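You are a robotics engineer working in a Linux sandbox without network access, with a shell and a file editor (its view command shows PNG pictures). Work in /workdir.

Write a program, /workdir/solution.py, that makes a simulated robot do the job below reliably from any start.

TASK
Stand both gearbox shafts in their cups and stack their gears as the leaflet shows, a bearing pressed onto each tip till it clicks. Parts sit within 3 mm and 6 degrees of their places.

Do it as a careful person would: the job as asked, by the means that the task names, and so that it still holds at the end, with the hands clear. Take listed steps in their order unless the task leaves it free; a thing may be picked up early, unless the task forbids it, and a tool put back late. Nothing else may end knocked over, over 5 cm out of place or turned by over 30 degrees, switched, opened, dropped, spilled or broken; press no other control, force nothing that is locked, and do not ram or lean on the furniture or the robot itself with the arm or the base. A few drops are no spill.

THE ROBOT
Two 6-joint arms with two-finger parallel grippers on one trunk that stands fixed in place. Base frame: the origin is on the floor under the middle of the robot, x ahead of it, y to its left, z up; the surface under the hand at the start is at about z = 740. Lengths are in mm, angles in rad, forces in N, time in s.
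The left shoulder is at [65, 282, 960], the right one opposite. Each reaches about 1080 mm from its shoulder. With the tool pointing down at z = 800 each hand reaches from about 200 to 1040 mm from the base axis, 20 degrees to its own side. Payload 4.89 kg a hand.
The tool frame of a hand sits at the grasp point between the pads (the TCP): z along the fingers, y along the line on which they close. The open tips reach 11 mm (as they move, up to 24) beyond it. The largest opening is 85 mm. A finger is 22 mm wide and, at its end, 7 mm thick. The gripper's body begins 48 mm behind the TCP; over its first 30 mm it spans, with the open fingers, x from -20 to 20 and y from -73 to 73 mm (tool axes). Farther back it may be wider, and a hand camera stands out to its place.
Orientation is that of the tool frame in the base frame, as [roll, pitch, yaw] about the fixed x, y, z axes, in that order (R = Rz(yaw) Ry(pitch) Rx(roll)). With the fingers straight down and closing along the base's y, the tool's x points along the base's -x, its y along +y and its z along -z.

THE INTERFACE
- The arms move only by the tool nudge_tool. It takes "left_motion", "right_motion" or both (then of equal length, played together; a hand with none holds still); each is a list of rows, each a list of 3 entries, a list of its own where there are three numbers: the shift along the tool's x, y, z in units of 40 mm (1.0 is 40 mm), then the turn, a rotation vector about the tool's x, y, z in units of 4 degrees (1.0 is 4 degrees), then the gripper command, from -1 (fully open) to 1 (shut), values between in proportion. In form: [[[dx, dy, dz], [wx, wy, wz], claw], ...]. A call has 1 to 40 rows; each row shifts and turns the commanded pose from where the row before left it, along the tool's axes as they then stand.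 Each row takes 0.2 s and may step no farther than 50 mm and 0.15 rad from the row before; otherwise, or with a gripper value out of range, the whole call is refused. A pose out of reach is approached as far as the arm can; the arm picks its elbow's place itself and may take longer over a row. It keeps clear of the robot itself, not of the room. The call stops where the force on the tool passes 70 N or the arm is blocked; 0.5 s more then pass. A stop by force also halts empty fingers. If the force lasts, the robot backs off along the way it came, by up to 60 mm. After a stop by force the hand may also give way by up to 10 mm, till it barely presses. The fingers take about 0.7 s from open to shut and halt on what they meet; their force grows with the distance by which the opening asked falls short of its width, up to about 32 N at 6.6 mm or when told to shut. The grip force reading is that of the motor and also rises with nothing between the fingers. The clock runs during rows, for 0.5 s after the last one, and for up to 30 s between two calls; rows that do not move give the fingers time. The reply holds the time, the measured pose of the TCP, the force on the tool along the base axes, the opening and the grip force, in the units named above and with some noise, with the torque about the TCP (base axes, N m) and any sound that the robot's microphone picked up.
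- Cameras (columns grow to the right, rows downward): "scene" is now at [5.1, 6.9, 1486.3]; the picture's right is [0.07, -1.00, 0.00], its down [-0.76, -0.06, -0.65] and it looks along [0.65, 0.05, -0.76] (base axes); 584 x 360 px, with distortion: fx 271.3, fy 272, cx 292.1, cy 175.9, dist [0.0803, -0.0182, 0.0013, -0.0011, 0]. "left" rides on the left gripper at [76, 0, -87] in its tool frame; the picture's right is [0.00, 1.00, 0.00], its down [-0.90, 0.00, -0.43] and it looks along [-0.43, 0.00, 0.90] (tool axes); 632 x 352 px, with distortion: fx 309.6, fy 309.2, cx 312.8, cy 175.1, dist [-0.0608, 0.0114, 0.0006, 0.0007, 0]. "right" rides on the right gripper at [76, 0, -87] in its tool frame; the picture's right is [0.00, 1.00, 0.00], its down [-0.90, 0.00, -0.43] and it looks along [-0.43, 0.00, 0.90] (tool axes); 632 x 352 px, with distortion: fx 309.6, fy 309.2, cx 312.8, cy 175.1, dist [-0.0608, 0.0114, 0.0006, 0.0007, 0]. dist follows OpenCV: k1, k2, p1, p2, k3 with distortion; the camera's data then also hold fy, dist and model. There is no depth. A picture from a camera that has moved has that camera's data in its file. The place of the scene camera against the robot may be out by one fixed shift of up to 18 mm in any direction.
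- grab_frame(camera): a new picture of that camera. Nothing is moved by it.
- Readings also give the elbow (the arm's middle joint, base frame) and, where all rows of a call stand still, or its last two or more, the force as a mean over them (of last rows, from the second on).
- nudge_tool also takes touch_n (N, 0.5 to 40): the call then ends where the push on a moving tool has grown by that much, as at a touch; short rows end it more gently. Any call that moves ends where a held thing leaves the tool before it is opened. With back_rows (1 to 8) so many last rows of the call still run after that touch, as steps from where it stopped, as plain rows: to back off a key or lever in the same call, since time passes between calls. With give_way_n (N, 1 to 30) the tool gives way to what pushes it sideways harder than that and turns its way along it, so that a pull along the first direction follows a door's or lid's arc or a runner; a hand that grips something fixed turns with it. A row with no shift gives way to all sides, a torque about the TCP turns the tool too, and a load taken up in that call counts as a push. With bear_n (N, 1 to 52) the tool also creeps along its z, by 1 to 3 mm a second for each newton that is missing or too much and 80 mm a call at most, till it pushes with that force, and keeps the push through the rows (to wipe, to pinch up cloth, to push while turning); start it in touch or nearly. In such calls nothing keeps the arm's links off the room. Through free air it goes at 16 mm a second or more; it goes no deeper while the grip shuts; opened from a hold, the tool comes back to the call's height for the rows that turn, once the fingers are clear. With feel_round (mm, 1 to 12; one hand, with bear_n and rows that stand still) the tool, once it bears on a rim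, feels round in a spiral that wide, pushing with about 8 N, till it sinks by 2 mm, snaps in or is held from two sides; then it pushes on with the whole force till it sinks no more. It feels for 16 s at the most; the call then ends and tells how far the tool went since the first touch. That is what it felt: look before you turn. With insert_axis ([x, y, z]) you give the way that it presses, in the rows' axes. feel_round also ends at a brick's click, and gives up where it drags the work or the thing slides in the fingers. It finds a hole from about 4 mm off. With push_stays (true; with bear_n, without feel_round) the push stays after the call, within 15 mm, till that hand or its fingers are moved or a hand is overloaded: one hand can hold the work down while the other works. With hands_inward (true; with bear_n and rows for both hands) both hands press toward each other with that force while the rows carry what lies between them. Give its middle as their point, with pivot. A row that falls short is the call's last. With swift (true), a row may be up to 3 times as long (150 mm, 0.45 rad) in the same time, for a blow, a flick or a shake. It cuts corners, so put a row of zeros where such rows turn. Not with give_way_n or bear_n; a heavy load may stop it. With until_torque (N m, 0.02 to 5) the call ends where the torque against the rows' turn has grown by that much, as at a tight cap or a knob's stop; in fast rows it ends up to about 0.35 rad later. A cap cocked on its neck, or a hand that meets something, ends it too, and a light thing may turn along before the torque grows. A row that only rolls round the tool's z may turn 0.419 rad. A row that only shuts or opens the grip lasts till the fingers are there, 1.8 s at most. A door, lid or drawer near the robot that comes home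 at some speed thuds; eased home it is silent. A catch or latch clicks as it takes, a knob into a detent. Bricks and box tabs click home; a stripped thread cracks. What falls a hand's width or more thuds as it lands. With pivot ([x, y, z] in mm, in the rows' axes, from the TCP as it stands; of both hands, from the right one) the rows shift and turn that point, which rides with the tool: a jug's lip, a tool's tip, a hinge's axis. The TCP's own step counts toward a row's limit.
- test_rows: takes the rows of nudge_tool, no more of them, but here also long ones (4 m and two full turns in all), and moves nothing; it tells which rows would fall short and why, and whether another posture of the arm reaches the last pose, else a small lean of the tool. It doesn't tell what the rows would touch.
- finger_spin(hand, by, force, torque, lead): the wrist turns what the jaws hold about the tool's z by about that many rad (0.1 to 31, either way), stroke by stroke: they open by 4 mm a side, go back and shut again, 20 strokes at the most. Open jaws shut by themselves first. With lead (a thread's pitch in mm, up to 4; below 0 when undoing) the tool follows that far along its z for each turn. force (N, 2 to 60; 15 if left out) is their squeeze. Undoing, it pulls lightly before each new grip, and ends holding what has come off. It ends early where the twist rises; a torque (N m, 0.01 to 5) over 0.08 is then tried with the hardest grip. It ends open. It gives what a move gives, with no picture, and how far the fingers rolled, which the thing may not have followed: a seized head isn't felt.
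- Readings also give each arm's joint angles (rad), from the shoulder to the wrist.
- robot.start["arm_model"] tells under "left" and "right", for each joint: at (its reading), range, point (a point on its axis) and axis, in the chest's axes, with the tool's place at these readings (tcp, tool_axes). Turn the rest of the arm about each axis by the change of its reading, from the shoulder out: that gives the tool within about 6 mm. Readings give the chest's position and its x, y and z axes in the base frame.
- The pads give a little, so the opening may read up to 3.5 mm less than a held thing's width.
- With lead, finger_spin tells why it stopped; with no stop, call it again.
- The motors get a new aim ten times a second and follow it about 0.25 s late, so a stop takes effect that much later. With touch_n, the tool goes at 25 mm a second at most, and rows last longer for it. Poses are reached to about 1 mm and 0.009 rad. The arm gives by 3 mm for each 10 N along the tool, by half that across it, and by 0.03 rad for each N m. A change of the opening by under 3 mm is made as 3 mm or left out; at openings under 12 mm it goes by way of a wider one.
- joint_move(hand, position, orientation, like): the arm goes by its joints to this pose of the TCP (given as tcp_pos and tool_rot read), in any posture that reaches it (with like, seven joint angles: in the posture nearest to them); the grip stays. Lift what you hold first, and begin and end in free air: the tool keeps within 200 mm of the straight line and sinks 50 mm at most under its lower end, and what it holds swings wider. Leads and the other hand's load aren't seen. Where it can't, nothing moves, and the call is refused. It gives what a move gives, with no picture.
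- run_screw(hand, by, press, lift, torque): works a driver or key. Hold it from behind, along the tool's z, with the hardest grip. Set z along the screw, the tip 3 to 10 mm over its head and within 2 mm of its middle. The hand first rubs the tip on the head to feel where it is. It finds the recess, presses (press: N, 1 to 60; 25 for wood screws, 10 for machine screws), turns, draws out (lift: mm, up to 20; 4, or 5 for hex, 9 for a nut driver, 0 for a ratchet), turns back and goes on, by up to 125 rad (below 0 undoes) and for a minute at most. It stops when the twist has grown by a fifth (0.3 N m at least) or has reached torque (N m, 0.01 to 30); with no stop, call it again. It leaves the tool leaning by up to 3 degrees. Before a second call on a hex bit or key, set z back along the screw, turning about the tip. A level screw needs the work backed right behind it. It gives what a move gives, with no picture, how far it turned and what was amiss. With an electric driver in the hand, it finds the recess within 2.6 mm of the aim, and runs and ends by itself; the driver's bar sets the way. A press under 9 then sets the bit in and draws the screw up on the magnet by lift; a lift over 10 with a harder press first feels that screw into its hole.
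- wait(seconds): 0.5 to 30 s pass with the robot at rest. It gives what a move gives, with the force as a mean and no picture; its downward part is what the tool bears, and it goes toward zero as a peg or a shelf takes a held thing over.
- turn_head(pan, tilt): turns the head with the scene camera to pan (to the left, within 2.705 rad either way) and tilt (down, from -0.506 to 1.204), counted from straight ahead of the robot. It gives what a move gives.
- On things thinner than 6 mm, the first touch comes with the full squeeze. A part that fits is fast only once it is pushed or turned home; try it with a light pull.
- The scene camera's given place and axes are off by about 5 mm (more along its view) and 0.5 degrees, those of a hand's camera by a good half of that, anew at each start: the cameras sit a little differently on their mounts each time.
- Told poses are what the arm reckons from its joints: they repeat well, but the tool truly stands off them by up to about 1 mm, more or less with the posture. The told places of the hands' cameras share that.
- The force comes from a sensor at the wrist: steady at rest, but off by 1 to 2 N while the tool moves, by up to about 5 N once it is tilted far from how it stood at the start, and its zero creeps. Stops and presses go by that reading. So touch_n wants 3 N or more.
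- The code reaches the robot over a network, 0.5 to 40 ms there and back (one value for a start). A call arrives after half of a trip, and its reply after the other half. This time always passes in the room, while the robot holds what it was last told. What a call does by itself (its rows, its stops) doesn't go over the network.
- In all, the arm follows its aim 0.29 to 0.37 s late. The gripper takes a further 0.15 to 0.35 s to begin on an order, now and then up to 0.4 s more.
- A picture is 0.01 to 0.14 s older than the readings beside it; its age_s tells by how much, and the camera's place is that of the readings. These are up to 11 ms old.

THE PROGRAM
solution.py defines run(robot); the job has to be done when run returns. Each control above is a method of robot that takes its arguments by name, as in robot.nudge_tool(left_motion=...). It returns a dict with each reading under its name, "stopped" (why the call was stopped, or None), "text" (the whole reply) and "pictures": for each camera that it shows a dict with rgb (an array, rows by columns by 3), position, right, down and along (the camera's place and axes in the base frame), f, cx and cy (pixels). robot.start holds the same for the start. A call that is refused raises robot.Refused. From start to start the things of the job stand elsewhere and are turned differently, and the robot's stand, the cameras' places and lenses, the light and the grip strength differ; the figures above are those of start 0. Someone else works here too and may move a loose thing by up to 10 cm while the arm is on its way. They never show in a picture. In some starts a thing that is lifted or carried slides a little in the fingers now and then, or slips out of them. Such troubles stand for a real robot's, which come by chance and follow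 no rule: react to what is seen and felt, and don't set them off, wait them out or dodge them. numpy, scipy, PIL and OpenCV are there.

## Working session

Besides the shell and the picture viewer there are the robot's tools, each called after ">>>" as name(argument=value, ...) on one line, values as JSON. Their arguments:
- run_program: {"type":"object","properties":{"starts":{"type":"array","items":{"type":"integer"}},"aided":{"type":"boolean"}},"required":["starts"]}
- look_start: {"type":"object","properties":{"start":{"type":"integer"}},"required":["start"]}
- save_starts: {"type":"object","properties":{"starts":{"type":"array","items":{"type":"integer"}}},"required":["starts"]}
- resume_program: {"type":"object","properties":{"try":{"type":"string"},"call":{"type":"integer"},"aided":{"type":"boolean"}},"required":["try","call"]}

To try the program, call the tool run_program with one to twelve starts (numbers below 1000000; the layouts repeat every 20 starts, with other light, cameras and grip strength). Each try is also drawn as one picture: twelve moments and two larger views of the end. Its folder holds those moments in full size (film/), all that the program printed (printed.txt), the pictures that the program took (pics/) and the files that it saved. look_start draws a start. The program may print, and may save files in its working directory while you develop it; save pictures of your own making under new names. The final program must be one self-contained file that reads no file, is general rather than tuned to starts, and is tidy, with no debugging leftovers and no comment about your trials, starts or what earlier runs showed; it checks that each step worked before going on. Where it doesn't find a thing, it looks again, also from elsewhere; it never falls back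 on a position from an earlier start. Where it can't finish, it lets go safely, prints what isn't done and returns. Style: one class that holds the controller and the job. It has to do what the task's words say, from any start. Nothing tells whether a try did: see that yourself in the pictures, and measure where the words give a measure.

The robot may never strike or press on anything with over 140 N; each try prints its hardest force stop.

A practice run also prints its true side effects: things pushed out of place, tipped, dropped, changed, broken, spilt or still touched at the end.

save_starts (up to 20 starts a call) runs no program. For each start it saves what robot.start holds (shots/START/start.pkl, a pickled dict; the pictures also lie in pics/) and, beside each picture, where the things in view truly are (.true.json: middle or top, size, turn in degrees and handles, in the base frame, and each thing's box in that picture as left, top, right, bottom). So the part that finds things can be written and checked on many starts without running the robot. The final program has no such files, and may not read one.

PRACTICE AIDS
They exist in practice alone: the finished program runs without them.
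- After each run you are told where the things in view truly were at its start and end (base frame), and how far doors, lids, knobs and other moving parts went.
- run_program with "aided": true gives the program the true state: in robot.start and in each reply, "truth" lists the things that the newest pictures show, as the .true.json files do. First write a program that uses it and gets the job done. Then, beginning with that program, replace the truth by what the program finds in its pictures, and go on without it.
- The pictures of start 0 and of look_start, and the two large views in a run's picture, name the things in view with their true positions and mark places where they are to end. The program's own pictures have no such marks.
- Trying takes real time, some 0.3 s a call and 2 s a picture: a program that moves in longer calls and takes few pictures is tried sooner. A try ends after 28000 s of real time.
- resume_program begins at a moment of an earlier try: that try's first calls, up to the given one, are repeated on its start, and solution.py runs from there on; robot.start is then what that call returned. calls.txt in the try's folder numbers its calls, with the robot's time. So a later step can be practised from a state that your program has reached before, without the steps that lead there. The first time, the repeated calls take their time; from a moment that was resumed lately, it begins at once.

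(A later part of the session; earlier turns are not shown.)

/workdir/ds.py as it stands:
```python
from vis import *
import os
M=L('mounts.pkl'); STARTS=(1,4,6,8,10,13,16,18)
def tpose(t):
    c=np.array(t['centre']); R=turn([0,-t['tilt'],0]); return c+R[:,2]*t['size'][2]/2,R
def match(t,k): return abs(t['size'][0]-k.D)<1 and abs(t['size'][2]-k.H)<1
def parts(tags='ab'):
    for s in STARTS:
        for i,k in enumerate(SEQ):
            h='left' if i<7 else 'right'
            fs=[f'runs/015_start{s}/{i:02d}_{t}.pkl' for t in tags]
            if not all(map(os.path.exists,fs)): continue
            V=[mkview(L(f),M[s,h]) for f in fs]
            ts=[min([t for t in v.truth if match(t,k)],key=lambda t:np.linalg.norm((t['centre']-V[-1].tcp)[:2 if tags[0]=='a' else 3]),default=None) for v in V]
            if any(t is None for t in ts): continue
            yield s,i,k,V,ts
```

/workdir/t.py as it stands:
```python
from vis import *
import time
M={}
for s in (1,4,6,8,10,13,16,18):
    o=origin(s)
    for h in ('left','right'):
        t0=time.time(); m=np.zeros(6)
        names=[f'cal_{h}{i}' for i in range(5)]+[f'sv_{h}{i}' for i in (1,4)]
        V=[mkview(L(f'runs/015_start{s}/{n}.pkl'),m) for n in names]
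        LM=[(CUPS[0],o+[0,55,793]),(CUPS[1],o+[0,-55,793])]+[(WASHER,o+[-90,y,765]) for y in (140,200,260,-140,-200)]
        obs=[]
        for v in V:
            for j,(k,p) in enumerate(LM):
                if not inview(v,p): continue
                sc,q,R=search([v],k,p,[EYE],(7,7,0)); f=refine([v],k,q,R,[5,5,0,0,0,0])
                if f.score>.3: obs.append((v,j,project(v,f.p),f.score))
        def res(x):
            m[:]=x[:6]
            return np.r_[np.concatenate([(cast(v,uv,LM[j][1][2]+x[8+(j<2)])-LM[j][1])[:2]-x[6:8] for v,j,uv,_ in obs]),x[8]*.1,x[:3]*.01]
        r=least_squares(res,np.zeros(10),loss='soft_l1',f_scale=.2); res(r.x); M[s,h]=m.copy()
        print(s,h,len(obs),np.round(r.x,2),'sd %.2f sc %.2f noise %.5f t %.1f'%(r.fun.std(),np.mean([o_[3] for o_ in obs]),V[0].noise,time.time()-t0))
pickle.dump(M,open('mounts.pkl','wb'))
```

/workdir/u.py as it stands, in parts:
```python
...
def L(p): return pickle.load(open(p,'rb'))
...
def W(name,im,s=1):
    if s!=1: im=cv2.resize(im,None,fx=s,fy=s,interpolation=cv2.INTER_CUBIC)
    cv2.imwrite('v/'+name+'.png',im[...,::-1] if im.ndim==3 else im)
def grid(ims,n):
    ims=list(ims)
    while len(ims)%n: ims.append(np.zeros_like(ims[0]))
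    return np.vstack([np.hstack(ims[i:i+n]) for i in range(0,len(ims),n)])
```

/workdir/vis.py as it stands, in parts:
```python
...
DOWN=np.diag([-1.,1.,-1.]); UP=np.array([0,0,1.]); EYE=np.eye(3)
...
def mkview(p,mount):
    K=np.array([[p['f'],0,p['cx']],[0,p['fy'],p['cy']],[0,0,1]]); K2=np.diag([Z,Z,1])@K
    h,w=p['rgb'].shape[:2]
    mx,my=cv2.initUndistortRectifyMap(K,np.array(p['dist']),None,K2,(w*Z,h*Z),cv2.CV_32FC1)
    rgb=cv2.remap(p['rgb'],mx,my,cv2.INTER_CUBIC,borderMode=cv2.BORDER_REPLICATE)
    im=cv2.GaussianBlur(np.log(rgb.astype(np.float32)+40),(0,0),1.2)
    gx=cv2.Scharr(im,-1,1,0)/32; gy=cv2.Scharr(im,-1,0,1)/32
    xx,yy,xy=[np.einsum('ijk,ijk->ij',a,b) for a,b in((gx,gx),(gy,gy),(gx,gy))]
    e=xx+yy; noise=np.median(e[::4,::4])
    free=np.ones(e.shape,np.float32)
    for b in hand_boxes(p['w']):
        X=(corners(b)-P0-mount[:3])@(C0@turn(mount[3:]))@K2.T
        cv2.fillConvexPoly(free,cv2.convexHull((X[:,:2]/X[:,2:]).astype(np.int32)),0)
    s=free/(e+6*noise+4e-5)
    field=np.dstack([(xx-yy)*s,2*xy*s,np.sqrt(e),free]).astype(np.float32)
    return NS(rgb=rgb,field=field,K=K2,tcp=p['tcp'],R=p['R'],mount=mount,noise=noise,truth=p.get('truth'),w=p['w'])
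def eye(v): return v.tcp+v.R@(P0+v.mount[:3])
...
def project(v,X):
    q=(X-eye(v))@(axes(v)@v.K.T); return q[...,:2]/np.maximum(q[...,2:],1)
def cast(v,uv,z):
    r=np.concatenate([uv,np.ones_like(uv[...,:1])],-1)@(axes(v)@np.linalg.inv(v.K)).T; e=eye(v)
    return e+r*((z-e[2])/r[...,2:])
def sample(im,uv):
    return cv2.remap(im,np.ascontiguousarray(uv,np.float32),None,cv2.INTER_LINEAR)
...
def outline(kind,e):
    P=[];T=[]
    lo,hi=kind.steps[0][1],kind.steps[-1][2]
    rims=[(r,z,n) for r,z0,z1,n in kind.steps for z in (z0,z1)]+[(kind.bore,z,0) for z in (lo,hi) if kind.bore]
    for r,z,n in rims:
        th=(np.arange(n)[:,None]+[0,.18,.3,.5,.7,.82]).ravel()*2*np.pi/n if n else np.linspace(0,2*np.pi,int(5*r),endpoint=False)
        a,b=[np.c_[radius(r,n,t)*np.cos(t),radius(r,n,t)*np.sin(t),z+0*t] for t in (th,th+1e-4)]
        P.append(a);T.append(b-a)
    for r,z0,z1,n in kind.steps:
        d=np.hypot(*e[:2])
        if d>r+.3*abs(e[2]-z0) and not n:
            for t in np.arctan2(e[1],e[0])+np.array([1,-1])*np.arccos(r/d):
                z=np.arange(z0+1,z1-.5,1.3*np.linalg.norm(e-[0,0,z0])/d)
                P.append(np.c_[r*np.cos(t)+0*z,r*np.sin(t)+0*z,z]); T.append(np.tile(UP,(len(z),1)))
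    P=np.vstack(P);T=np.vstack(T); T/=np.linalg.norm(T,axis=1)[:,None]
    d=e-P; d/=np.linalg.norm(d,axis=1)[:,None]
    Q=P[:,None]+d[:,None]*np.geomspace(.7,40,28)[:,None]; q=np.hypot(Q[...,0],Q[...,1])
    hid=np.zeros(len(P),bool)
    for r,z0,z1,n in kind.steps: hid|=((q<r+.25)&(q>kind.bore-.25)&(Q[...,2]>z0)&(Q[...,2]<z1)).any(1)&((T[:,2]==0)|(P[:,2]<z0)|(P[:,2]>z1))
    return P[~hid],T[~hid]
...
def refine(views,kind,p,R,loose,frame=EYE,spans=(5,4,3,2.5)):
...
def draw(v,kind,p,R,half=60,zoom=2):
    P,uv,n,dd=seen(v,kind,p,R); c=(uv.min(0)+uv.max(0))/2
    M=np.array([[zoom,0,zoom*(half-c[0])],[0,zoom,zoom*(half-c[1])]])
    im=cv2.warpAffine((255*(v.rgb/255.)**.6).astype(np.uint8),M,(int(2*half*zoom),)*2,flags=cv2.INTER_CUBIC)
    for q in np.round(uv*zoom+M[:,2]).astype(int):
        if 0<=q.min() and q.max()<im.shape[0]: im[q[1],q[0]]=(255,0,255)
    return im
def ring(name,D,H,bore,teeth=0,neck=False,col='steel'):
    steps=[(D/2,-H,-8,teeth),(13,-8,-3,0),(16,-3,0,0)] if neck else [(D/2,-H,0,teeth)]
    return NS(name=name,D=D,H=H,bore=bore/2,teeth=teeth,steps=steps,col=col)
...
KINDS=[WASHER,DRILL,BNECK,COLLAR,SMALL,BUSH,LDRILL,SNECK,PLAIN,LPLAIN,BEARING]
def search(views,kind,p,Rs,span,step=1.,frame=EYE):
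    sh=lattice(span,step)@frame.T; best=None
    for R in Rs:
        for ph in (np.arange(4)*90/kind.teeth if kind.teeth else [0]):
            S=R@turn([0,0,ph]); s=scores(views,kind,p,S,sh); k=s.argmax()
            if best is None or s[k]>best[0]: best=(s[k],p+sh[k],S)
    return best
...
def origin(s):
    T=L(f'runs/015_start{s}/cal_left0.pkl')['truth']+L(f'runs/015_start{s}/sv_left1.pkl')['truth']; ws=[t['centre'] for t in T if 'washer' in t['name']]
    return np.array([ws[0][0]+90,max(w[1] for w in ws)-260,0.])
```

View /workdir/v/a.png

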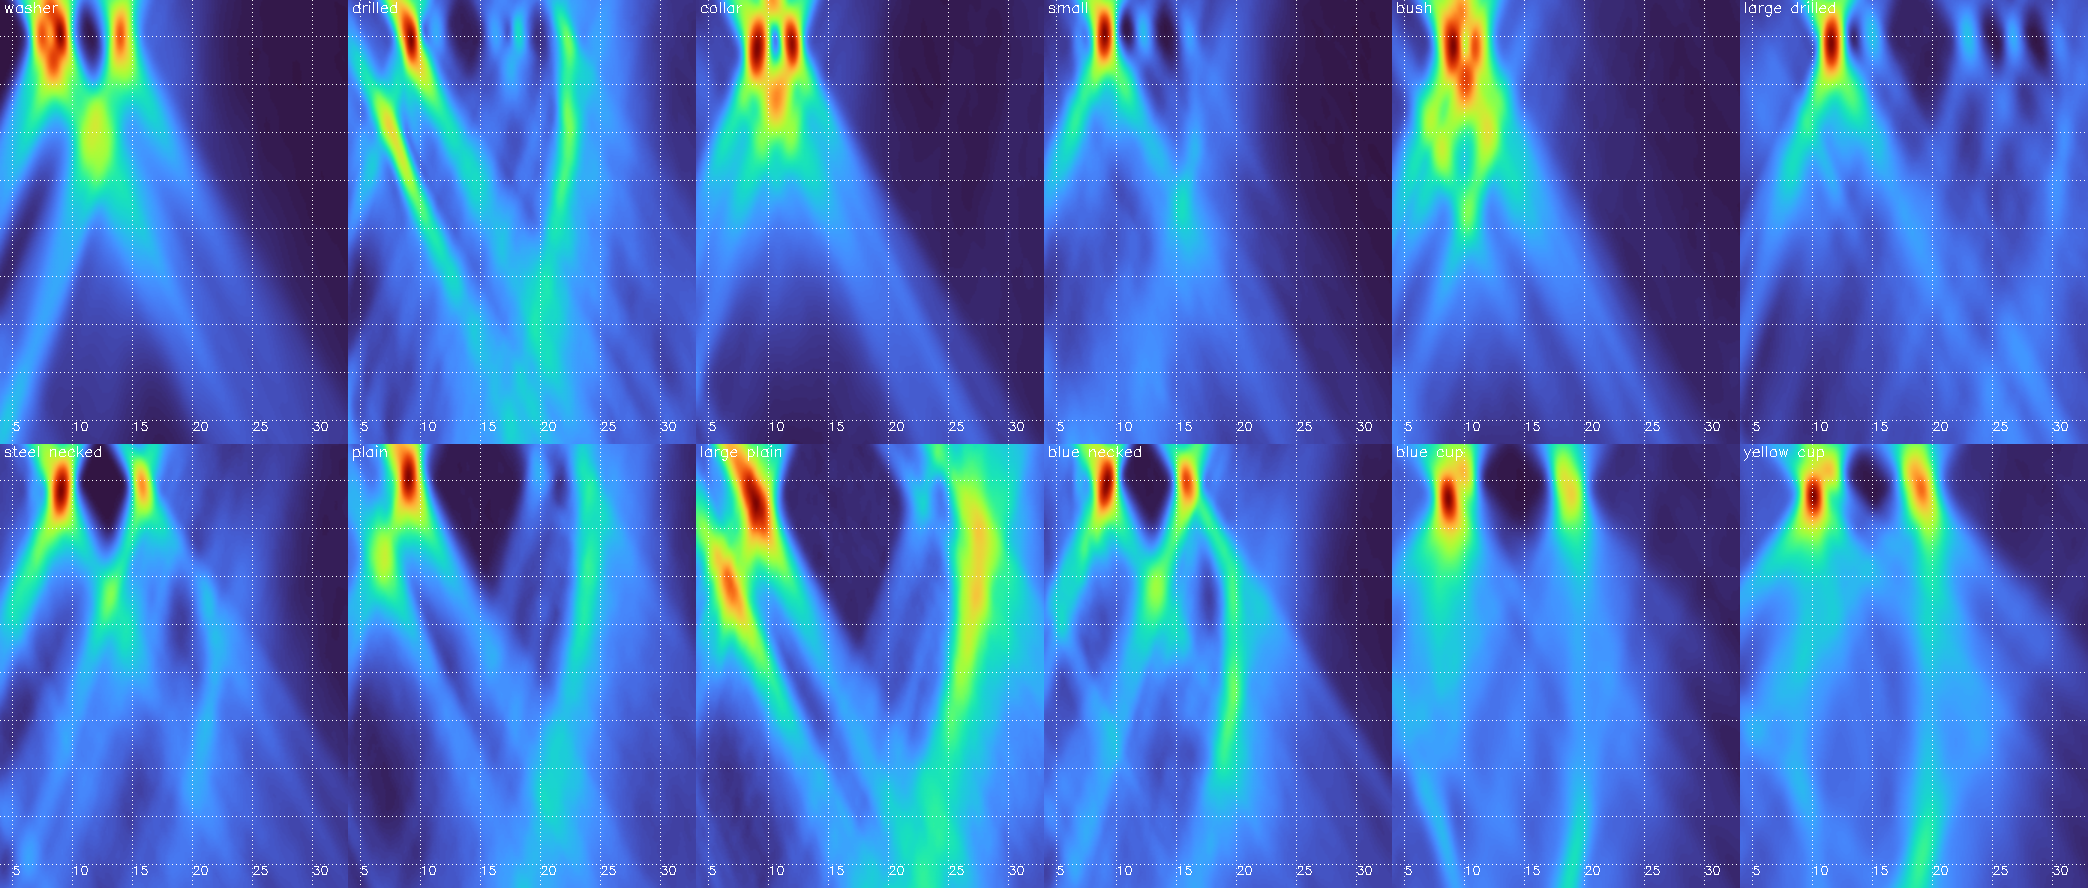

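```bash
cd /workdir; cat > t2.py <<'E'
from ds import *
sp={};pol={}
th=np.linspace(0,2*np.pi,1024,endpoint=False)
for s,i,k,V,ts in parts():
    if ts[0]['centre']!=ts[1]['centre'] or ts[0]['tilt'] or not k.teeth: continue
    k.teeth=round(k.D/1.7-2); k.steps[0]=k.steps[0][:3]+(k.teeth,); k.bore=max(k.bore,9)
    p,R=tpose(ts[0]); sc,q,S=search(V,k,p,[R],(5,5,0)); f=refine(V,k,q,S,[5,5,3,0,0,5 if k.teeth else 0])
    rs=k.D/2+np.arange(2,-7,-.05); X=(rs[:,None,None]*np.c_[np.cos(th),np.sin(th),0*th]+k.steps[0][2]*UP)@f.R.T+f.p
    im=sample(V[1].rgb,project(V[1],X)).astype(float)
    sp.setdefault(k.name,[]).append((10+np.abs(np.fft.rfft(im[60:100].mean(0),axis=0)).sum(1)[10:50].argmax(),round(sc,2),round(f.score,2)))
    t=((np.arange(k.teeth)[:,None]+np.linspace(-1,1,200))*2*np.pi/k.teeth).ravel(); X=(rs[:,None,None]*np.c_[np.cos(t),np.sin(t),0*t]+k.steps[0][2]*UP)@f.R.T+f.p
    im=sample(V[1].rgb,project(V[1],X)).reshape(len(rs),k.teeth,200,3).mean(1).astype(np.uint8); im[::20,::4]=(255,0,0); im[::4,::25]=(255,0,0)
    pol.setdefault(k.name,[]).append(im)
for n in sp: print(n,[(int(a),float(b),c) for a,b,c in sp[n]])
W('a',grid([pol[n][j] for j in (0,2) for n in pol],7))
E
python t2.py
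```

```text
drilled [(23, 0.59, 0.6), (23, 0.67, 0.56), (22, 0.53, 0.57), (23, 0.59, 0.64), (23, 0.75, 0.64), (23, 0.76, 0.62), (23, 0.66, 0.65)]
small [(17, 0.87, 0.72), (17, 0.87, 0.56), (17, 0.65, 0.53), (17, 0.88, 0.74), (17, 0.81, 0.7), (17, 0.63, 0.68), (17, 0.9, 0.64), (17, 0.74, 0.69)]
large drilled [(34, 0.79, 0.7), (34, 0.94, 0.78), (34, 0.86, 0.75), (34, 0.86, 0.71), (34, 0.68, 0.7), (34, 0.72, 0.73), (34, 0.68, 0.62), (34, 0.93, 0.72)]
steel necked [(23, 0.63, 0.57), (23, 0.76, 0.58), (23, 0.66, 0.55), (23, 0.63, 0.54), (23, 0.7, 0.52), (23, 0.77, 0.52), (23, 0.6, 0.46), (23, 0.73, 0.48)]
plain [(26, 0.75, 0.56), (26, 0.65, 0.59), (25, 0.72, 0.52), (26, 0.69, 0.58), (25, 0.64, 0.39), (25, 0.64, 0.48), (25, 0.53, 0.45), (26, 0.72, 0.56)]
large plain [(28, 0.69, 0.51), (28, 0.71, 0.54), (28, 0.72, 0.57), (28, 0.66, 0.56), (28, 0.67, 0.53), (28, 0.75, 0.53), (28, 0.54, 0.41), (28, 0.67, 0.54)]
blue necked [(21, 0.67, 0.46), (21, 0.63, 0.44), (21, 0.68, 0.49), (21, 0.68, 0.49), (21, 0.7, 0.51), (21, 0.66, 0.45), (21, 0.64, 0.49)]
```

View /workdir/v/a.png

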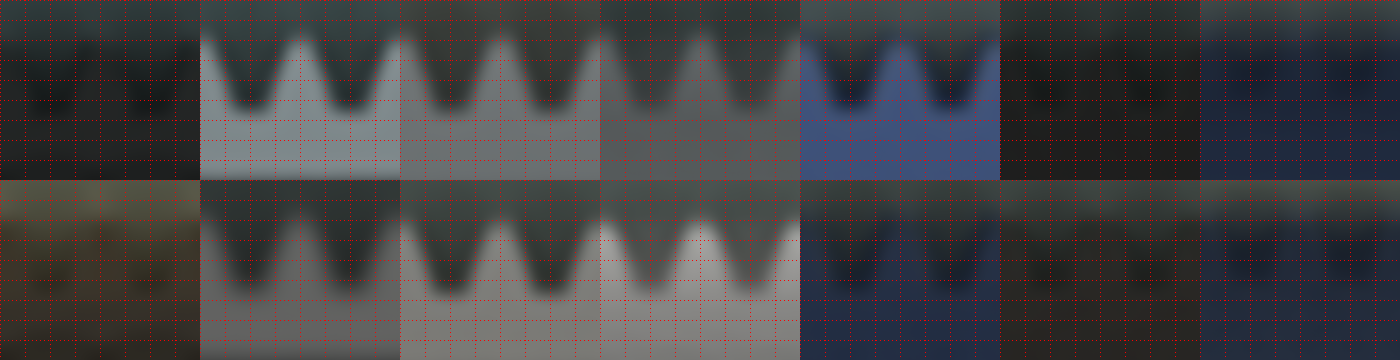

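```bash
cd /workdir; python - <<'E'
s=open('vis.py').read()
a=s.index('CUPS=');b=s.index('SEQ=')
s=s[:a]+'''CUPS=[ring('blue cup',38,30,17.2),ring('yellow cup',38,30,20.2)]
WASHER=ring('washer',28,2,18,col='bronze');DRILL=ring('drilled',44,12,18,24,col='dark');BNECK=ring('blue necked',38.5,20,18,21,True,'blue');COLLAR=ring('collar',24,8,18)
SMALL=ring('small',32,12,18,17);BUSH=ring('bush',22,12,18,col='bronze');LDRILL=ring('large drilled',61,12,23,34);SNECK=ring('steel necked',42,20,18,23,True)
PLAIN=ring('plain',47,12,18,26,col='blue');LPLAIN=ring('large plain',52,12,18,29,col='dark');BEARING=ring('bearing',32,10,12.5,col='red')
'''+s[b:]
open('vis.py','w').write(s)
E
sed -i 's/,793\]/,792]/g' t.py; python t.py | cut -c1-110; cp t.py tcal.py
cat > t2.py <<'E'
from ds import *
E={};ims=[]
for s,i,k,V,ts in parts('abgt'):
    if ts[0]['centre']!=ts[1]['centre'] or abs(V[2].w-k.D)>1.5 or abs(V[3].w-k.D)>1.5: continue
    t=min([t for t in V[1].truth if match(t,k)],key=lambda t:np.linalg.norm(t['centre']-V[2].tcp))
    p,R=tpose(t); sc,q,S=search(V[:2],k,p,[R],(5,5,0)); f=refine(V[:2],k,q,S,[5,5,.5,0,0,5 if k.teeth else 0])
    g=V[2]; loc=g.R.T@(f.p-g.tcp); loc[1]=0; out=[]
    for v in V[2:]:
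        fr=v.R@DOWN; p0=v.tcp+v.R@loc
        sc,q,S=search([v],k,p0,[fr],(5,0,0),.5,frame=fr); f1=refine([v],k,q,S,[5,.3,0,0,0,5 if k.teeth else 0],fr)
        f2=refine([v],k,f1.p,f1.R,[5,.3,5,0,10,5 if k.teeth else 0],fr)
        out+=[(fr.T@(f1.p-p0))[:2],[f1.score],(fr.T@(f2.p-p0))[[0,2]],[f2.x[4],f2.score]]
    out=np.concatenate(out); E.setdefault(k.name,[]).append(np.r_[s,out])
    if abs(out[7]-out[0])>.8 or out[9]<.3: ims.append(draw(v,k,f2.p,f2.R,150,1)); print('odd',s,i)
np.set_printoptions(precision=2,suppress=True,linewidth=200)
for n,e in E.items(): print(n); print(np.array(e)[:9])
W('a',grid(ims,6))
E
python t2.py
```

```text
1 left 19 [-2.61 -0.08  2.07 -0.56  0.   -0.34  0.02  0.47  0.05 -0.05] sd 0.12 sc 0.73 noise 0.00006 t 0.7
1 right 17 [-1.25  2.82 -2.54  0.15  0.05 -0.29  0.06 -0.16  0.02  0.14] sd 0.12 sc 0.65 noise 0.00011 t 0.6
4 left 18 [-0.71 -3.01 -2.19  0.19  0.2   0.    0.12  0.03  0.2   0.19] sd 0.13 sc 0.69 noise 0.00005 t 0.5
4 right 17 [ 1.36  2.83 -2.53 -0.05  0.12  0.03  0.18 -0.04  0.06  0.02] sd 0.12 sc 0.62 noise 0.00008 t 0.5
6 left 18 [-0.49  0.87  4.72  0.11 -0.17 -0.26 -0.46  0.22  0.31 -0.37] sd 0.20 sc 0.53 noise 0.00005 t 0.5
6 right 16 [ 1.86 -0.76 -3.25  0.31 -0.26  0.07 -0.18  0.28 -0.03  0.12] sd 0.14 sc 0.62 noise 0.00016 t 0.5
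8 left 18 [-0.11 -1.34 -2.91  0.03  0.11 -0.48  0.07 -0.34 -0.1   0.03] sd 0.14 sc 0.63 noise 0.00007 t 0.5
8 right 17 [-0.97  2.44  3.63  0.13 -0.36 -0.27  0.37 -0.18  0.   -0.4 ] sd 0.20 sc 0.58 noise 0.00003 t 0.5
10 left 17 [ 3.27  2.88 -4.63 -0.23  0.07  0.07  0.18  0.11 -0.05  0.39] sd 0.25 sc 0.52 noise 0.00003 t 0.6
10 right 17 [-1.19 -0.07  1.27  0.15  0.25 -0.01 -0.27 -0.23 -0.02 -0.45] sd 0.13 sc 0.68 noise 0.00004 t 0.5
13 left 14 [-3.28 -0.49  9.37 -0.63  0.13  0.    0.19 -0.29  0.04  0.07] sd 0.29 sc 0.49 noise 0.00006 t 0.6
13 right 15 [-1.55 -1.18 -3.93  0.08 -0.28  0.14 -0.03  0.31  0.    0.07] sd 0.18 sc 0.55 noise 0.00006 t 0.5
16 left 18 [-2.65 -2.07  0.38  0.34  0.24  0.18  0.43 -0.16  0.35  0.48] sd 0.21 sc 0.71 noise 0.00003 t 0.6
16 right 17 [-0.33 -2.22  4.43  0.29  0.27 -0.12 -0.06  0.38 -0.09 -0.65] sd 0.26 sc 0.50 noise 0.00009 t 0.5
18 left 18 [ 0.54  1.76  2.45 -0.13 -0.23  0.15 -0.09 -0.71  0.08 -0.35] sd 0.16 sc 0.67 noise 0.00010 t 0.5
18 right 17 [ 2.08 -0.1   0.27  0.37  0.21  0.39 -0.23  0.85  0.18 -0.47] sd 0.17 sc 0.70 noise 0.00006 t 0.5
odd 1 13
odd 6 3
odd 10 10
odd 13 10
odd 16 10
odd 18 7
odd 18 10
washer
[[ 1.    0.09  0.04  0.63  0.93 -1.21 -0.5   0.67  0.11  0.02  0.57  0.98 -1.3  -1.37  0.58]
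 [ 1.    0.35 -0.01  0.6   0.99 -0.93 -0.29  0.62  0.49 -0.    0.56  0.74 -0.37 -0.56  0.56]
 [ 1.    0.45 -0.    0.62  1.12 -1.   -0.36  0.64  0.6   0.02  0.55  1.52 -1.37 -0.8   0.56]
 [ 1.    0.18 -0.04  0.57  0.64 -0.65  0.82  0.63  0.33  0.11  0.55  0.82 -0.74 -0.26  0.56]
 [ 4.   -0.27  0.04  0.55  0.83 -1.38  0.11  0.58 -0.2  -0.02  0.46  0.6  -1.23 -0.74  0.45]
 [ 4.   -0.16  0.08  0.54  1.14 -1.66  0.39  0.61  0.05 -0.01  0.47  0.43 -0.55 -0.26  0.47]
 [ 4.   -0.24  0.04  0.55  0.71 -1.12  1.18  0.61 -0.34  0.04  0.42  0.64 -2.02 -3.5   0.47]
 [ 4.    0.03  0.09  0.57  1.2  -1.54 -0.36  0.61  0.26 -0.03  0.52  1.16 -1.34 -1.3   0.52]
 [ 6.    0.25 -0.06  0.49  1.56 -1.57  0.34  0.61  0.52  0.05  0.41  0.79 -0.44  0.82  0.42]]
drilled
[[ 1.    0.16  0.02  0.56  0.63 -0.64  0.41  0.59  0.2  -0.02  0.54  0.89 -0.99  0.08  0.56]
 [ 4.    0.43  0.04  0.5   0.28  0.11  1.03  0.55  0.46  0.07  0.45  0.39 -0.13  1.36  0.52]
 [ 6.    0.27 -0.03  0.56 -0.38  0.78  0.86  0.57  0.42 -0.06  0.36 -0.15  0.43  1.59  0.42]
 [ 8.    0.08  0.    0.54 -0.38  0.62  0.7   0.55  0.12  0.04  0.56  0.37 -0.34 -0.06  0.56]
 [10.   -0.57 -0.27  0.62 -0.11 -0.64  0.19  0.65 -0.59 -0.27  0.57 -0.16 -0.62  0.26  0.59]
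 [16.    0.78 -0.08  0.58  0.48  0.36  0.95  0.61  0.8  -0.04  0.51  0.67  0.1   0.69  0.52]
 [18.    0.1   0.04  0.56  0.62 -0.65  0.3   0.59  0.13  0.05  0.56  0.64 -0.66 -0.03  0.58]]
collar
[[ 1.    0.22  0.12  0.57  1.35 -1.75 -1.85  0.63  0.62 -0.02  0.49  0.04  0.63 -0.77  0.51]
 [ 1.    0.28  0.14  0.49  1.37 -1.79 -1.54  0.53  0.51  0.09  0.42  1.11 -1.17 -2.22  0.43]
 [ 4.    0.16  0.06  0.58  1.35 -1.76 -0.73  0.63  0.43  0.08  0.43  0.56 -0.38 -0.92  0.43]
 [ 4.    0.29  0.03  0.51  1.75 -2.31 -2.2   0.62  0.71 -0.01  0.44  0.82 -0.56 -1.8   0.46]
 [ 6.    0.57  0.02  0.64  1.64 -1.53 -0.83  0.67  0.76 -0.02  0.42  0.84 -0.23 -1.43  0.46]
 [ 6.    0.73  0.18  0.53  2.05 -2.   -1.41  0.57  1.05  0.14  0.42  0.77  0.13 -1.07  0.44]
 [ 8.   -0.17  0.04  0.49  0.5  -0.96 -1.95  0.56 -0.71  0.11  0.47 -0.35 -0.7  -1.08  0.5 ]
 [ 8.    0.21  0.14  0.54  1.49 -2.   -1.3   0.61  0.52  0.16  0.46  0.29  0.09 -0.87  0.47]
 [10.    0.87  0.07  0.69  0.69  0.27 -1.62  0.83  0.94  0.13  0.4   1.16 -0.4  -2.61  0.47]]
small
[[ 1.   -0.2  -0.04  0.68 -0.29  0.13  0.15  0.68 -0.17  0.    0.57 -0.48  0.41 -0.12  0.57]
 [ 6.    0.02 -0.02  0.47 -0.02  0.06  0.78  0.49  0.14  0.01  0.47  0.    0.17 -0.26  0.47]
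 [ 8.    0.36  0.04  0.62 -0.3   0.88 -0.08  0.63  0.38  0.03  0.56 -0.48  1.17 -0.37  0.59]
 [10.   -0.03 -0.26  0.61  0.06 -0.11  0.06  0.62 -0.07 -0.26  0.55 -0.03 -0.07  0.7   0.58]
 [13.   -0.29  0.27  0.57 -0.39  0.14 -0.47  0.59 -0.3   0.26  0.5  -0.79  0.67 -0.82  0.55]
 [16.    0.68 -0.1   0.61  0.24  0.6   0.    0.61  0.83 -0.08  0.51  0.22  0.83  0.72  0.53]
 [18.    0.07  0.    0.62  0.13 -0.08 -0.19  0.63  0.05 -0.02  0.56  0.21 -0.21  0.23  0.57]]
bush
[[ 1.    0.31 -0.08  0.52  0.75 -0.52  0.76  0.55  0.56  0.04  0.35  0.09  0.89  0.77  0.39]
 [ 4.    0.72 -0.02  0.45  1.67 -1.85 -1.46  0.49  1.   -0.03  0.39  1.59 -1.84 -2.59  0.41]
 [ 6.    0.42  0.08  0.4   0.44  0.07  1.05  0.42  0.58  0.1   0.43 -0.06  1.    0.63  0.47]
 [10.    0.62  0.11  0.49  0.79 -0.34 -0.22  0.49  0.92  0.05  0.41  0.31  0.87 -0.05  0.44]
 [16.    0.62  0.09  0.42  0.77 -0.25 -0.47  0.43  0.83  0.07  0.38  0.53  0.41  0.07  0.39]
 [18.    0.42 -0.11  0.45  1.08 -1.11 -0.65  0.47 -0.4  -0.14  0.41 -0.16 -0.27  0.36  0.43]]
large drilled
[[ 1.    0.32  0.09  0.54 -0.1   0.57  0.14  0.56  0.41  0.08  0.47 -0.11  0.8  -0.39  0.49]
 [ 4.   -0.03  0.03  0.61 -0.03  0.03 -0.47  0.64  0.03  0.01  0.48 -0.03  0.17 -0.75  0.51]
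 [ 8.    0.37  0.29  0.59 -0.05  0.54  0.3   0.61  0.46  0.26  0.49 -0.13  0.67  0.42  0.51]
 [10.   -0.21  0.09  0.6  -0.35  0.21 -0.29  0.62 -0.17  0.04  0.48 -0.49  0.56 -0.6   0.52]
 [13.    0.18 -0.04  0.67 -0.02  0.27  0.1   0.67  0.21 -0.02  0.48  0.05  0.28 -0.2   0.49]
 [16.    0.46  0.09  0.53  0.19  0.34  0.08  0.54  0.48  0.1   0.42  0.17  0.37  0.21  0.43]]
steel necked
[[ 1.    0.18  0.13  0.37  1.1  -1.13 -0.58  0.41  0.11  0.11  0.33  1.42 -1.59 -0.93  0.38]
 [ 4.    0.15  0.24  0.37  0.91 -1.04 -0.82  0.4  -0.06  0.08  0.34  1.4  -1.77 -1.63  0.38]
 [ 6.    0.21  0.02  0.37  0.97 -1.03 -0.14  0.39  0.04  0.12  0.3   1.43 -1.69 -0.77  0.38]
 [ 8.    0.06  0.02  0.31  1.56 -2.28  0.44  0.4  -0.02  0.13  0.36  0.98 -1.24 -0.92  0.4 ]
 [10.   -0.01 -0.19  0.31  1.46 -2.22 -0.54  0.35 -0.11  0.03  0.29  1.32 -1.76 -1.5   0.36]
 [13.    0.08  0.2   0.3   1.21 -1.65 -0.46  0.35 -0.1   0.01  0.28  1.35 -1.99 -1.86  0.34]
 [16.    0.08 -0.    0.27  1.7  -2.21  0.01  0.33  0.15  0.14  0.3   1.66 -1.83 -1.31  0.34]
 [18.    0.17  0.    0.4   0.89 -0.91 -0.43  0.42  0.24 -0.01  0.25  1.49 -1.66 -0.93  0.29]]
plain
[[ 1.    0.13  0.06  0.57 -0.68  1.08  0.59  0.58  0.33  0.03  0.4  -0.1   0.51  1.9   0.52]
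 [ 4.    0.26  0.03  0.59 -0.22  0.63  0.14  0.6   0.28  0.04  0.55 -0.06  0.4   0.63  0.56]
 [ 6.    0.44  0.18  0.53 -0.24  0.89  0.72  0.55  0.44  0.19  0.52 -0.22  0.85  0.68  0.53]
 [10.    0.58  0.09  0.54 -0.27  1.12  0.57  0.55  0.75  0.14  0.48 -0.05  1.04  0.97  0.5 ]
 [13.    0.42 -0.04  0.48  0.02  0.47  1.17  0.53  0.51 -0.04  0.43  0.68 -0.32  1.26  0.48]
 [16.    0.05  0.05  0.42  0.01  0.03  0.91  0.46 -0.05  0.06  0.42 -0.62  0.67  1.15  0.46]
 [18.    0.45 -0.24  0.53 -0.05  0.56  0.85  0.56  0.45 -0.18  0.46  0.17  0.23  1.25  0.51]]
large plain
[[ 1.    0.33  0.06  0.51 -0.14  0.63  0.76  0.53  2.14  0.04  0.14  2.2   1.21  4.82  0.24]
 [ 4.    0.31 -0.02  0.54 -0.13  0.53  0.01  0.54  0.29  0.01  0.49 -0.53  0.96  0.25  0.51]
 [ 6.    0.14  0.2   0.5  -0.2   0.41  0.69  0.53  0.17  0.14  0.48 -0.5   0.81  0.95  0.5 ]
 [ 8.    0.36  0.23  0.53 -0.03  0.49  0.61  0.55  0.43  0.2   0.5  -0.16  0.71  0.53  0.53]
 [10.   -0.11  0.08  0.52 -0.74  0.77  0.56  0.54 -0.1   0.07  0.52 -0.44  0.38  0.59  0.52]
 [13.   -0.04 -0.06  0.5  -0.26  0.26  0.84  0.55 -0.06 -0.06  0.44 -0.21  0.15  1.15  0.51]
 [16.    0.03  0.08  0.41 -0.25  0.29  1.09  0.48  0.01  0.07  0.37 -0.62  0.67  1.05  0.43]
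 [18.    0.13 -0.19  0.5  -0.71  1.03  0.78  0.53  0.14 -0.19  0.45 -0.64  0.96  0.8   0.49]]
blue necked
[[ 4.    0.06  0.01  0.36  0.94 -1.07 -0.72  0.39  0.01 -0.    0.32  1.56 -1.95 -1.7   0.39]
 [ 6.    0.15  0.15  0.28  1.12 -1.18 -1.06  0.33  0.02  0.1   0.28  1.59 -2.07 -2.61  0.34]
 [ 8.    0.05  0.01  0.42  0.57 -0.68 -0.53  0.43  0.03 -0.03  0.37  1.17 -1.5  -1.5   0.41]
 [10.    0.09 -0.17  0.42  0.82 -0.99 -1.1   0.48  0.06 -0.18  0.4   1.06 -1.34 -1.61  0.46]
 [13.   -0.72  0.16  0.38  0.07 -0.99 -0.99  0.42 -0.7   0.13  0.33  0.58 -1.64 -1.83  0.39]
 [16.    0.48 -0.1   0.4   0.76 -0.43 -0.78  0.42  0.38 -0.09  0.4   1.1  -0.98 -1.29  0.43]
 [18.    0.22  0.05  0.34  1.63 -1.62 -1.14  0.38  0.16  0.03  0.33  1.13 -1.13 -1.02  0.39]]
```

View /workdir/v/a.png

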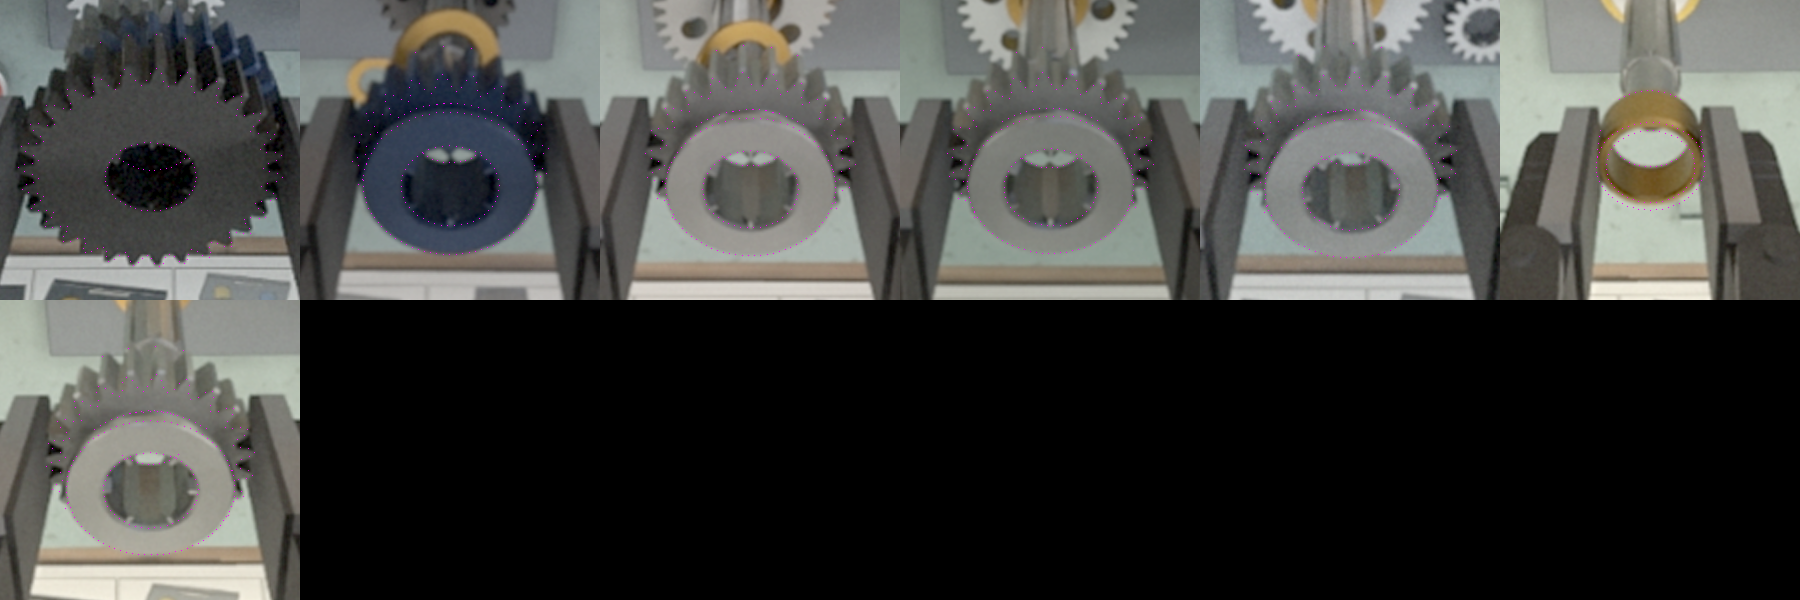

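```bash
cd /workdir; python - <<'E'
s=open('tcal.py').read()
a=s.index('        obs=[]');b=s.index('        print')
s=s[:a]+'        for it in range(2):\n'+''.join('    '+l+'\n' for l in s[a:b].splitlines())+s[b:]
open('tcal.py','w').write(s)
s=open('vis.py').read()
s=s.replace('''    im=cv2.GaussianBlur(np.log(rgb.astype(np.float32)+40),(0,0),1.2)
    gx=cv2.Scharr(im,-1,1,0)/32; gy=cv2.Scharr(im,-1,0,1)/32
    xx,yy,xy=[np.einsum('ijk,ijk->ij',a,b) for a,b in((gx,gx),(gy,gy),(gx,gy))]
    e=xx+yy; noise=np.median(e[::4,::4])
    free=np.ones(e.shape,np.float32)
''','''    free=np.ones(rgb.shape[:2],np.float32)
''').replace('''    s=free/(e+6*noise+4e-5)
    field=np.dstack([(xx-yy)*s,2*xy*s,np.sqrt(e),free]).astype(np.float32)
''','''    field=edges(rgb,free); noise=0
''').replace('Z=2\n','''Z=2
def edges(rgb,free):
    im=cv2.GaussianBlur(np.log(rgb.astype(np.float32)+40),(0,0),1.2)
    gx=cv2.Scharr(im,-1,1,0)/32; gy=cv2.Scharr(im,-1,0,1)/32
    xx,yy,xy=[np.einsum('ijk,ijk->ij',a,b) for a,b in((gx,gx),(gy,gy),(gx,gy))]
    e=xx+yy; noise=np.median(e[::4,::4][free[::4,::4]>0])
    s=free/(e+6*noise+4e-5)
    return np.dstack([(xx-yy)*s,2*xy*s,np.sqrt(e),free]).astype(np.float32)
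''').replace("rims=[(r,z,n) for r,z0,z1,n in kind.steps for z in (z0,z1)]","rims=[(r-c,z,n) for r,z0,z1,n in kind.steps for c in [0 if n else .2] for z in (z0+c,z1-c)]")
open('vis.py','w').write(s)
E
python tcal.py | cut -c1-100
cat >> ds.py <<'E'
def spots(v,o,z=757,step=.7):
    e=eye(v); xs=np.arange(max(e[0]-130,o[0]-400),min(e[0]+230,o[0]+215),step); ys=np.arange(e[1]-230,e[1]+230,step)
    X=np.stack(np.broadcast_arrays(xs[:,None],ys[None],z),-1); uv=project(v,X)
    free=cv2.erode(sample(v.field[...,3].copy(),uv),np.ones((7,7)))
    f=edges(sample(v.rgb,uv),free)
    g=np.arange(-21,22)*step; q=g[None]+1j*g[:,None]; ang=np.exp(2j*np.angle(q)); best=0
    for r in (9,11.5):
        k=np.exp(-((abs(q)-r)/1.)**2); k=k*ang/k.sum()
        best=np.maximum(best,cv2.filter2D(f[...,0],-1,k.real)+cv2.filter2D(f[...,1],-1,k.imag))
    pk=(best==cv2.dilate(best,np.ones((21,21))))&(best>.15)
    return sorted(zip(best[pk].tolist(),uv[pk].tolist()),reverse=True)
def survey(s): return [mkview(L(f'runs/015_start{s}/sv_{h}{i}.pkl'),M[s,h]) for h in ('left','right') for i in range(6)]
def alltruth(V): return list({tuple(t['centre']):t for v in V for t in v.truth}.values())
E
cat > t2.py <<'E'
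from ds import *
import time
for s in STARTS:
    V=survey(s); o=origin(s); T=[t for t in alltruth(V) if any(match(t,k) for k in KINDS)]
    t0=time.time(); S=[spots(v,o) for v in V]; t0=time.time()-t0
    used=set(); out=[]
    for t in T:
        p,R=tpose(t); b=[]
        for i,v in enumerate(V):
            for j,(sc,uv) in enumerate(S[i]):
                d=np.linalg.norm(cast(v,np.array(uv),p[2])-p)
                if d<5: b.append(sc)
                if d<t['size'][0]/2+5: used.add((i,j))
        out.append((round(max(b,default=0),2),t['name'],t['tilt']))
    rest=sorted([round(sc,2) for i in range(12) for j,(sc,uv) in enumerate(S[i]) if (i,j) not in used],reverse=True)
    print(s,'%.1fs'%t0,sorted(out)[:4],[sum(r>t for r in rest) for t in (.2,.3,.4,.5)])
E
python t2.py
```

```text
1 left 18 [-2.64 -0.14  2.06 -0.55  0.02 -0.33  0.02  0.48  0.08 -0.03] sd 0.12 sc 0.72 noise 0.0000
1 right 17 [-1.64  2.81 -2.39  0.23  0.06 -0.28  0.03 -0.14  0.07 -0.08] sd 0.10 sc 0.66 noise 0.000
4 left 19 [-0.94 -3.03 -2.27  0.26  0.21 -0.    0.1   0.02  0.16  0.17] sd 0.11 sc 0.67 noise 0.0000
4 right 17 [ 1.21  2.81 -2.53 -0.03  0.13  0.05  0.18 -0.    0.16 -0.07] sd 0.09 sc 0.69 noise 0.000
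6 left 18 [-1.14  0.92  4.61  0.24 -0.18 -0.27 -0.33  0.22  0.24  0.24] sd 0.14 sc 0.60 noise 0.0000
6 right 17 [ 1.36 -0.88 -3.15  0.42 -0.22  0.08 -0.22  0.35  0.   -0.09] sd 0.11 sc 0.67 noise 0.000
8 left 19 [-0.36 -1.27 -2.76  0.09  0.12 -0.48  0.02 -0.26 -0.14 -0.27] sd 0.11 sc 0.72 noise 0.0000
8 right 16 [-1.17  2.32  3.68  0.17 -0.34 -0.27  0.37 -0.19  0.02 -0.03] sd 0.08 sc 0.69 noise 0.000
10 left 19 [ 3.15  3.44 -4.63 -0.17  0.02  0.06  0.02  0.23  0.01 -0.25] sd 0.08 sc 0.74 noise 0.000
10 right 17 [-1.28 -0.06  1.38  0.18  0.25 -0.   -0.27 -0.23 -0.04 -0.33] sd 0.12 sc 0.65 noise 0.00
13 left 17 [-5.52 -1.24  8.38  0.08  0.27  0.03 -0.36 -0.25  0.1  -0.49] sd 0.11 sc 0.68 noise 0.000
13 right 17 [-1.41 -0.81 -3.86  0.04 -0.36  0.11  0.02  0.15 -0.17 -0.16] sd 0.09 sc 0.62 noise 0.00
16 left 18 [-2.78 -2.15  0.29  0.38  0.26  0.18  0.4  -0.16  0.31  0.66] sd 0.21 sc 0.68 noise 0.000
16 right 16 [-0.36 -2.12  4.22  0.32  0.22 -0.14 -0.11  0.23 -0.05 -0.15] sd 0.09 sc 0.58 noise 0.00
18 left 18 [ 0.58  1.73  2.49 -0.14 -0.22  0.15 -0.08 -0.67  0.1  -0.22] sd 0.15 sc 0.71 noise 0.000
18 right 17 [ 2.08 -0.07  0.37  0.38  0.21  0.4  -0.24  0.88  0.17 -0.44] sd 0.18 sc 0.66 noise 0.00
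1 1.1s [(0.7, 'drilled gear', 0), (0.7, 'large plain gear', 0), (0.77, 'plain gear', 0), (0.91, 'gear bush', 0)] [279, 82, 30, 16]
4 1.0s [(0.65, 'large plain gear', 0), (0.69, 'drilled gear', 0), (0.75, 'plain gear', 0), (0.93, 'necked gear', 0)] [286, 95, 36, 14]
6 1.0s [(0.64, 'large plain gear', 0), (0.68, 'plain gear', 0), (0.89, 'necked gear', 0), (0.91, 'gear bush', 0)] [259, 91, 40, 15]
8 1.0s [(0.69, 'drilled gear', 0), (0.7, 'large plain gear', 0), (0.84, 'plain gear', 0), (0.91, 'gear bush', 0)] [279, 90, 33, 13]
10 1.0s [(0.61, 'large plain gear', 0), (0.71, 'drilled gear', 0), (0.85, 'plain gear', 0), (0.86, 'shaft collar', 38)] [293, 90, 32, 14]
13 1.1s [(0.69, 'drilled gear', 0), (0.69, 'large plain gear', 0), (0.78, 'plain gear', 0), (0.88, 'shaft collar', 0)] [257, 78, 30, 13]
16 1.2s [(0.65, 'large plain gear', 0), (0.66, 'drilled gear', 0), (0.85, 'shaft collar', 45), (0.9, 'plain gear', 0)] [262, 89, 36, 15]
18 1.0s [(0.63, 'large plain gear', 0), (0.7, 'drilled gear', 0), (0.83, 'plain gear', 0), (0.87, 'necked gear', 0)] [245, 87, 35, 12]
```

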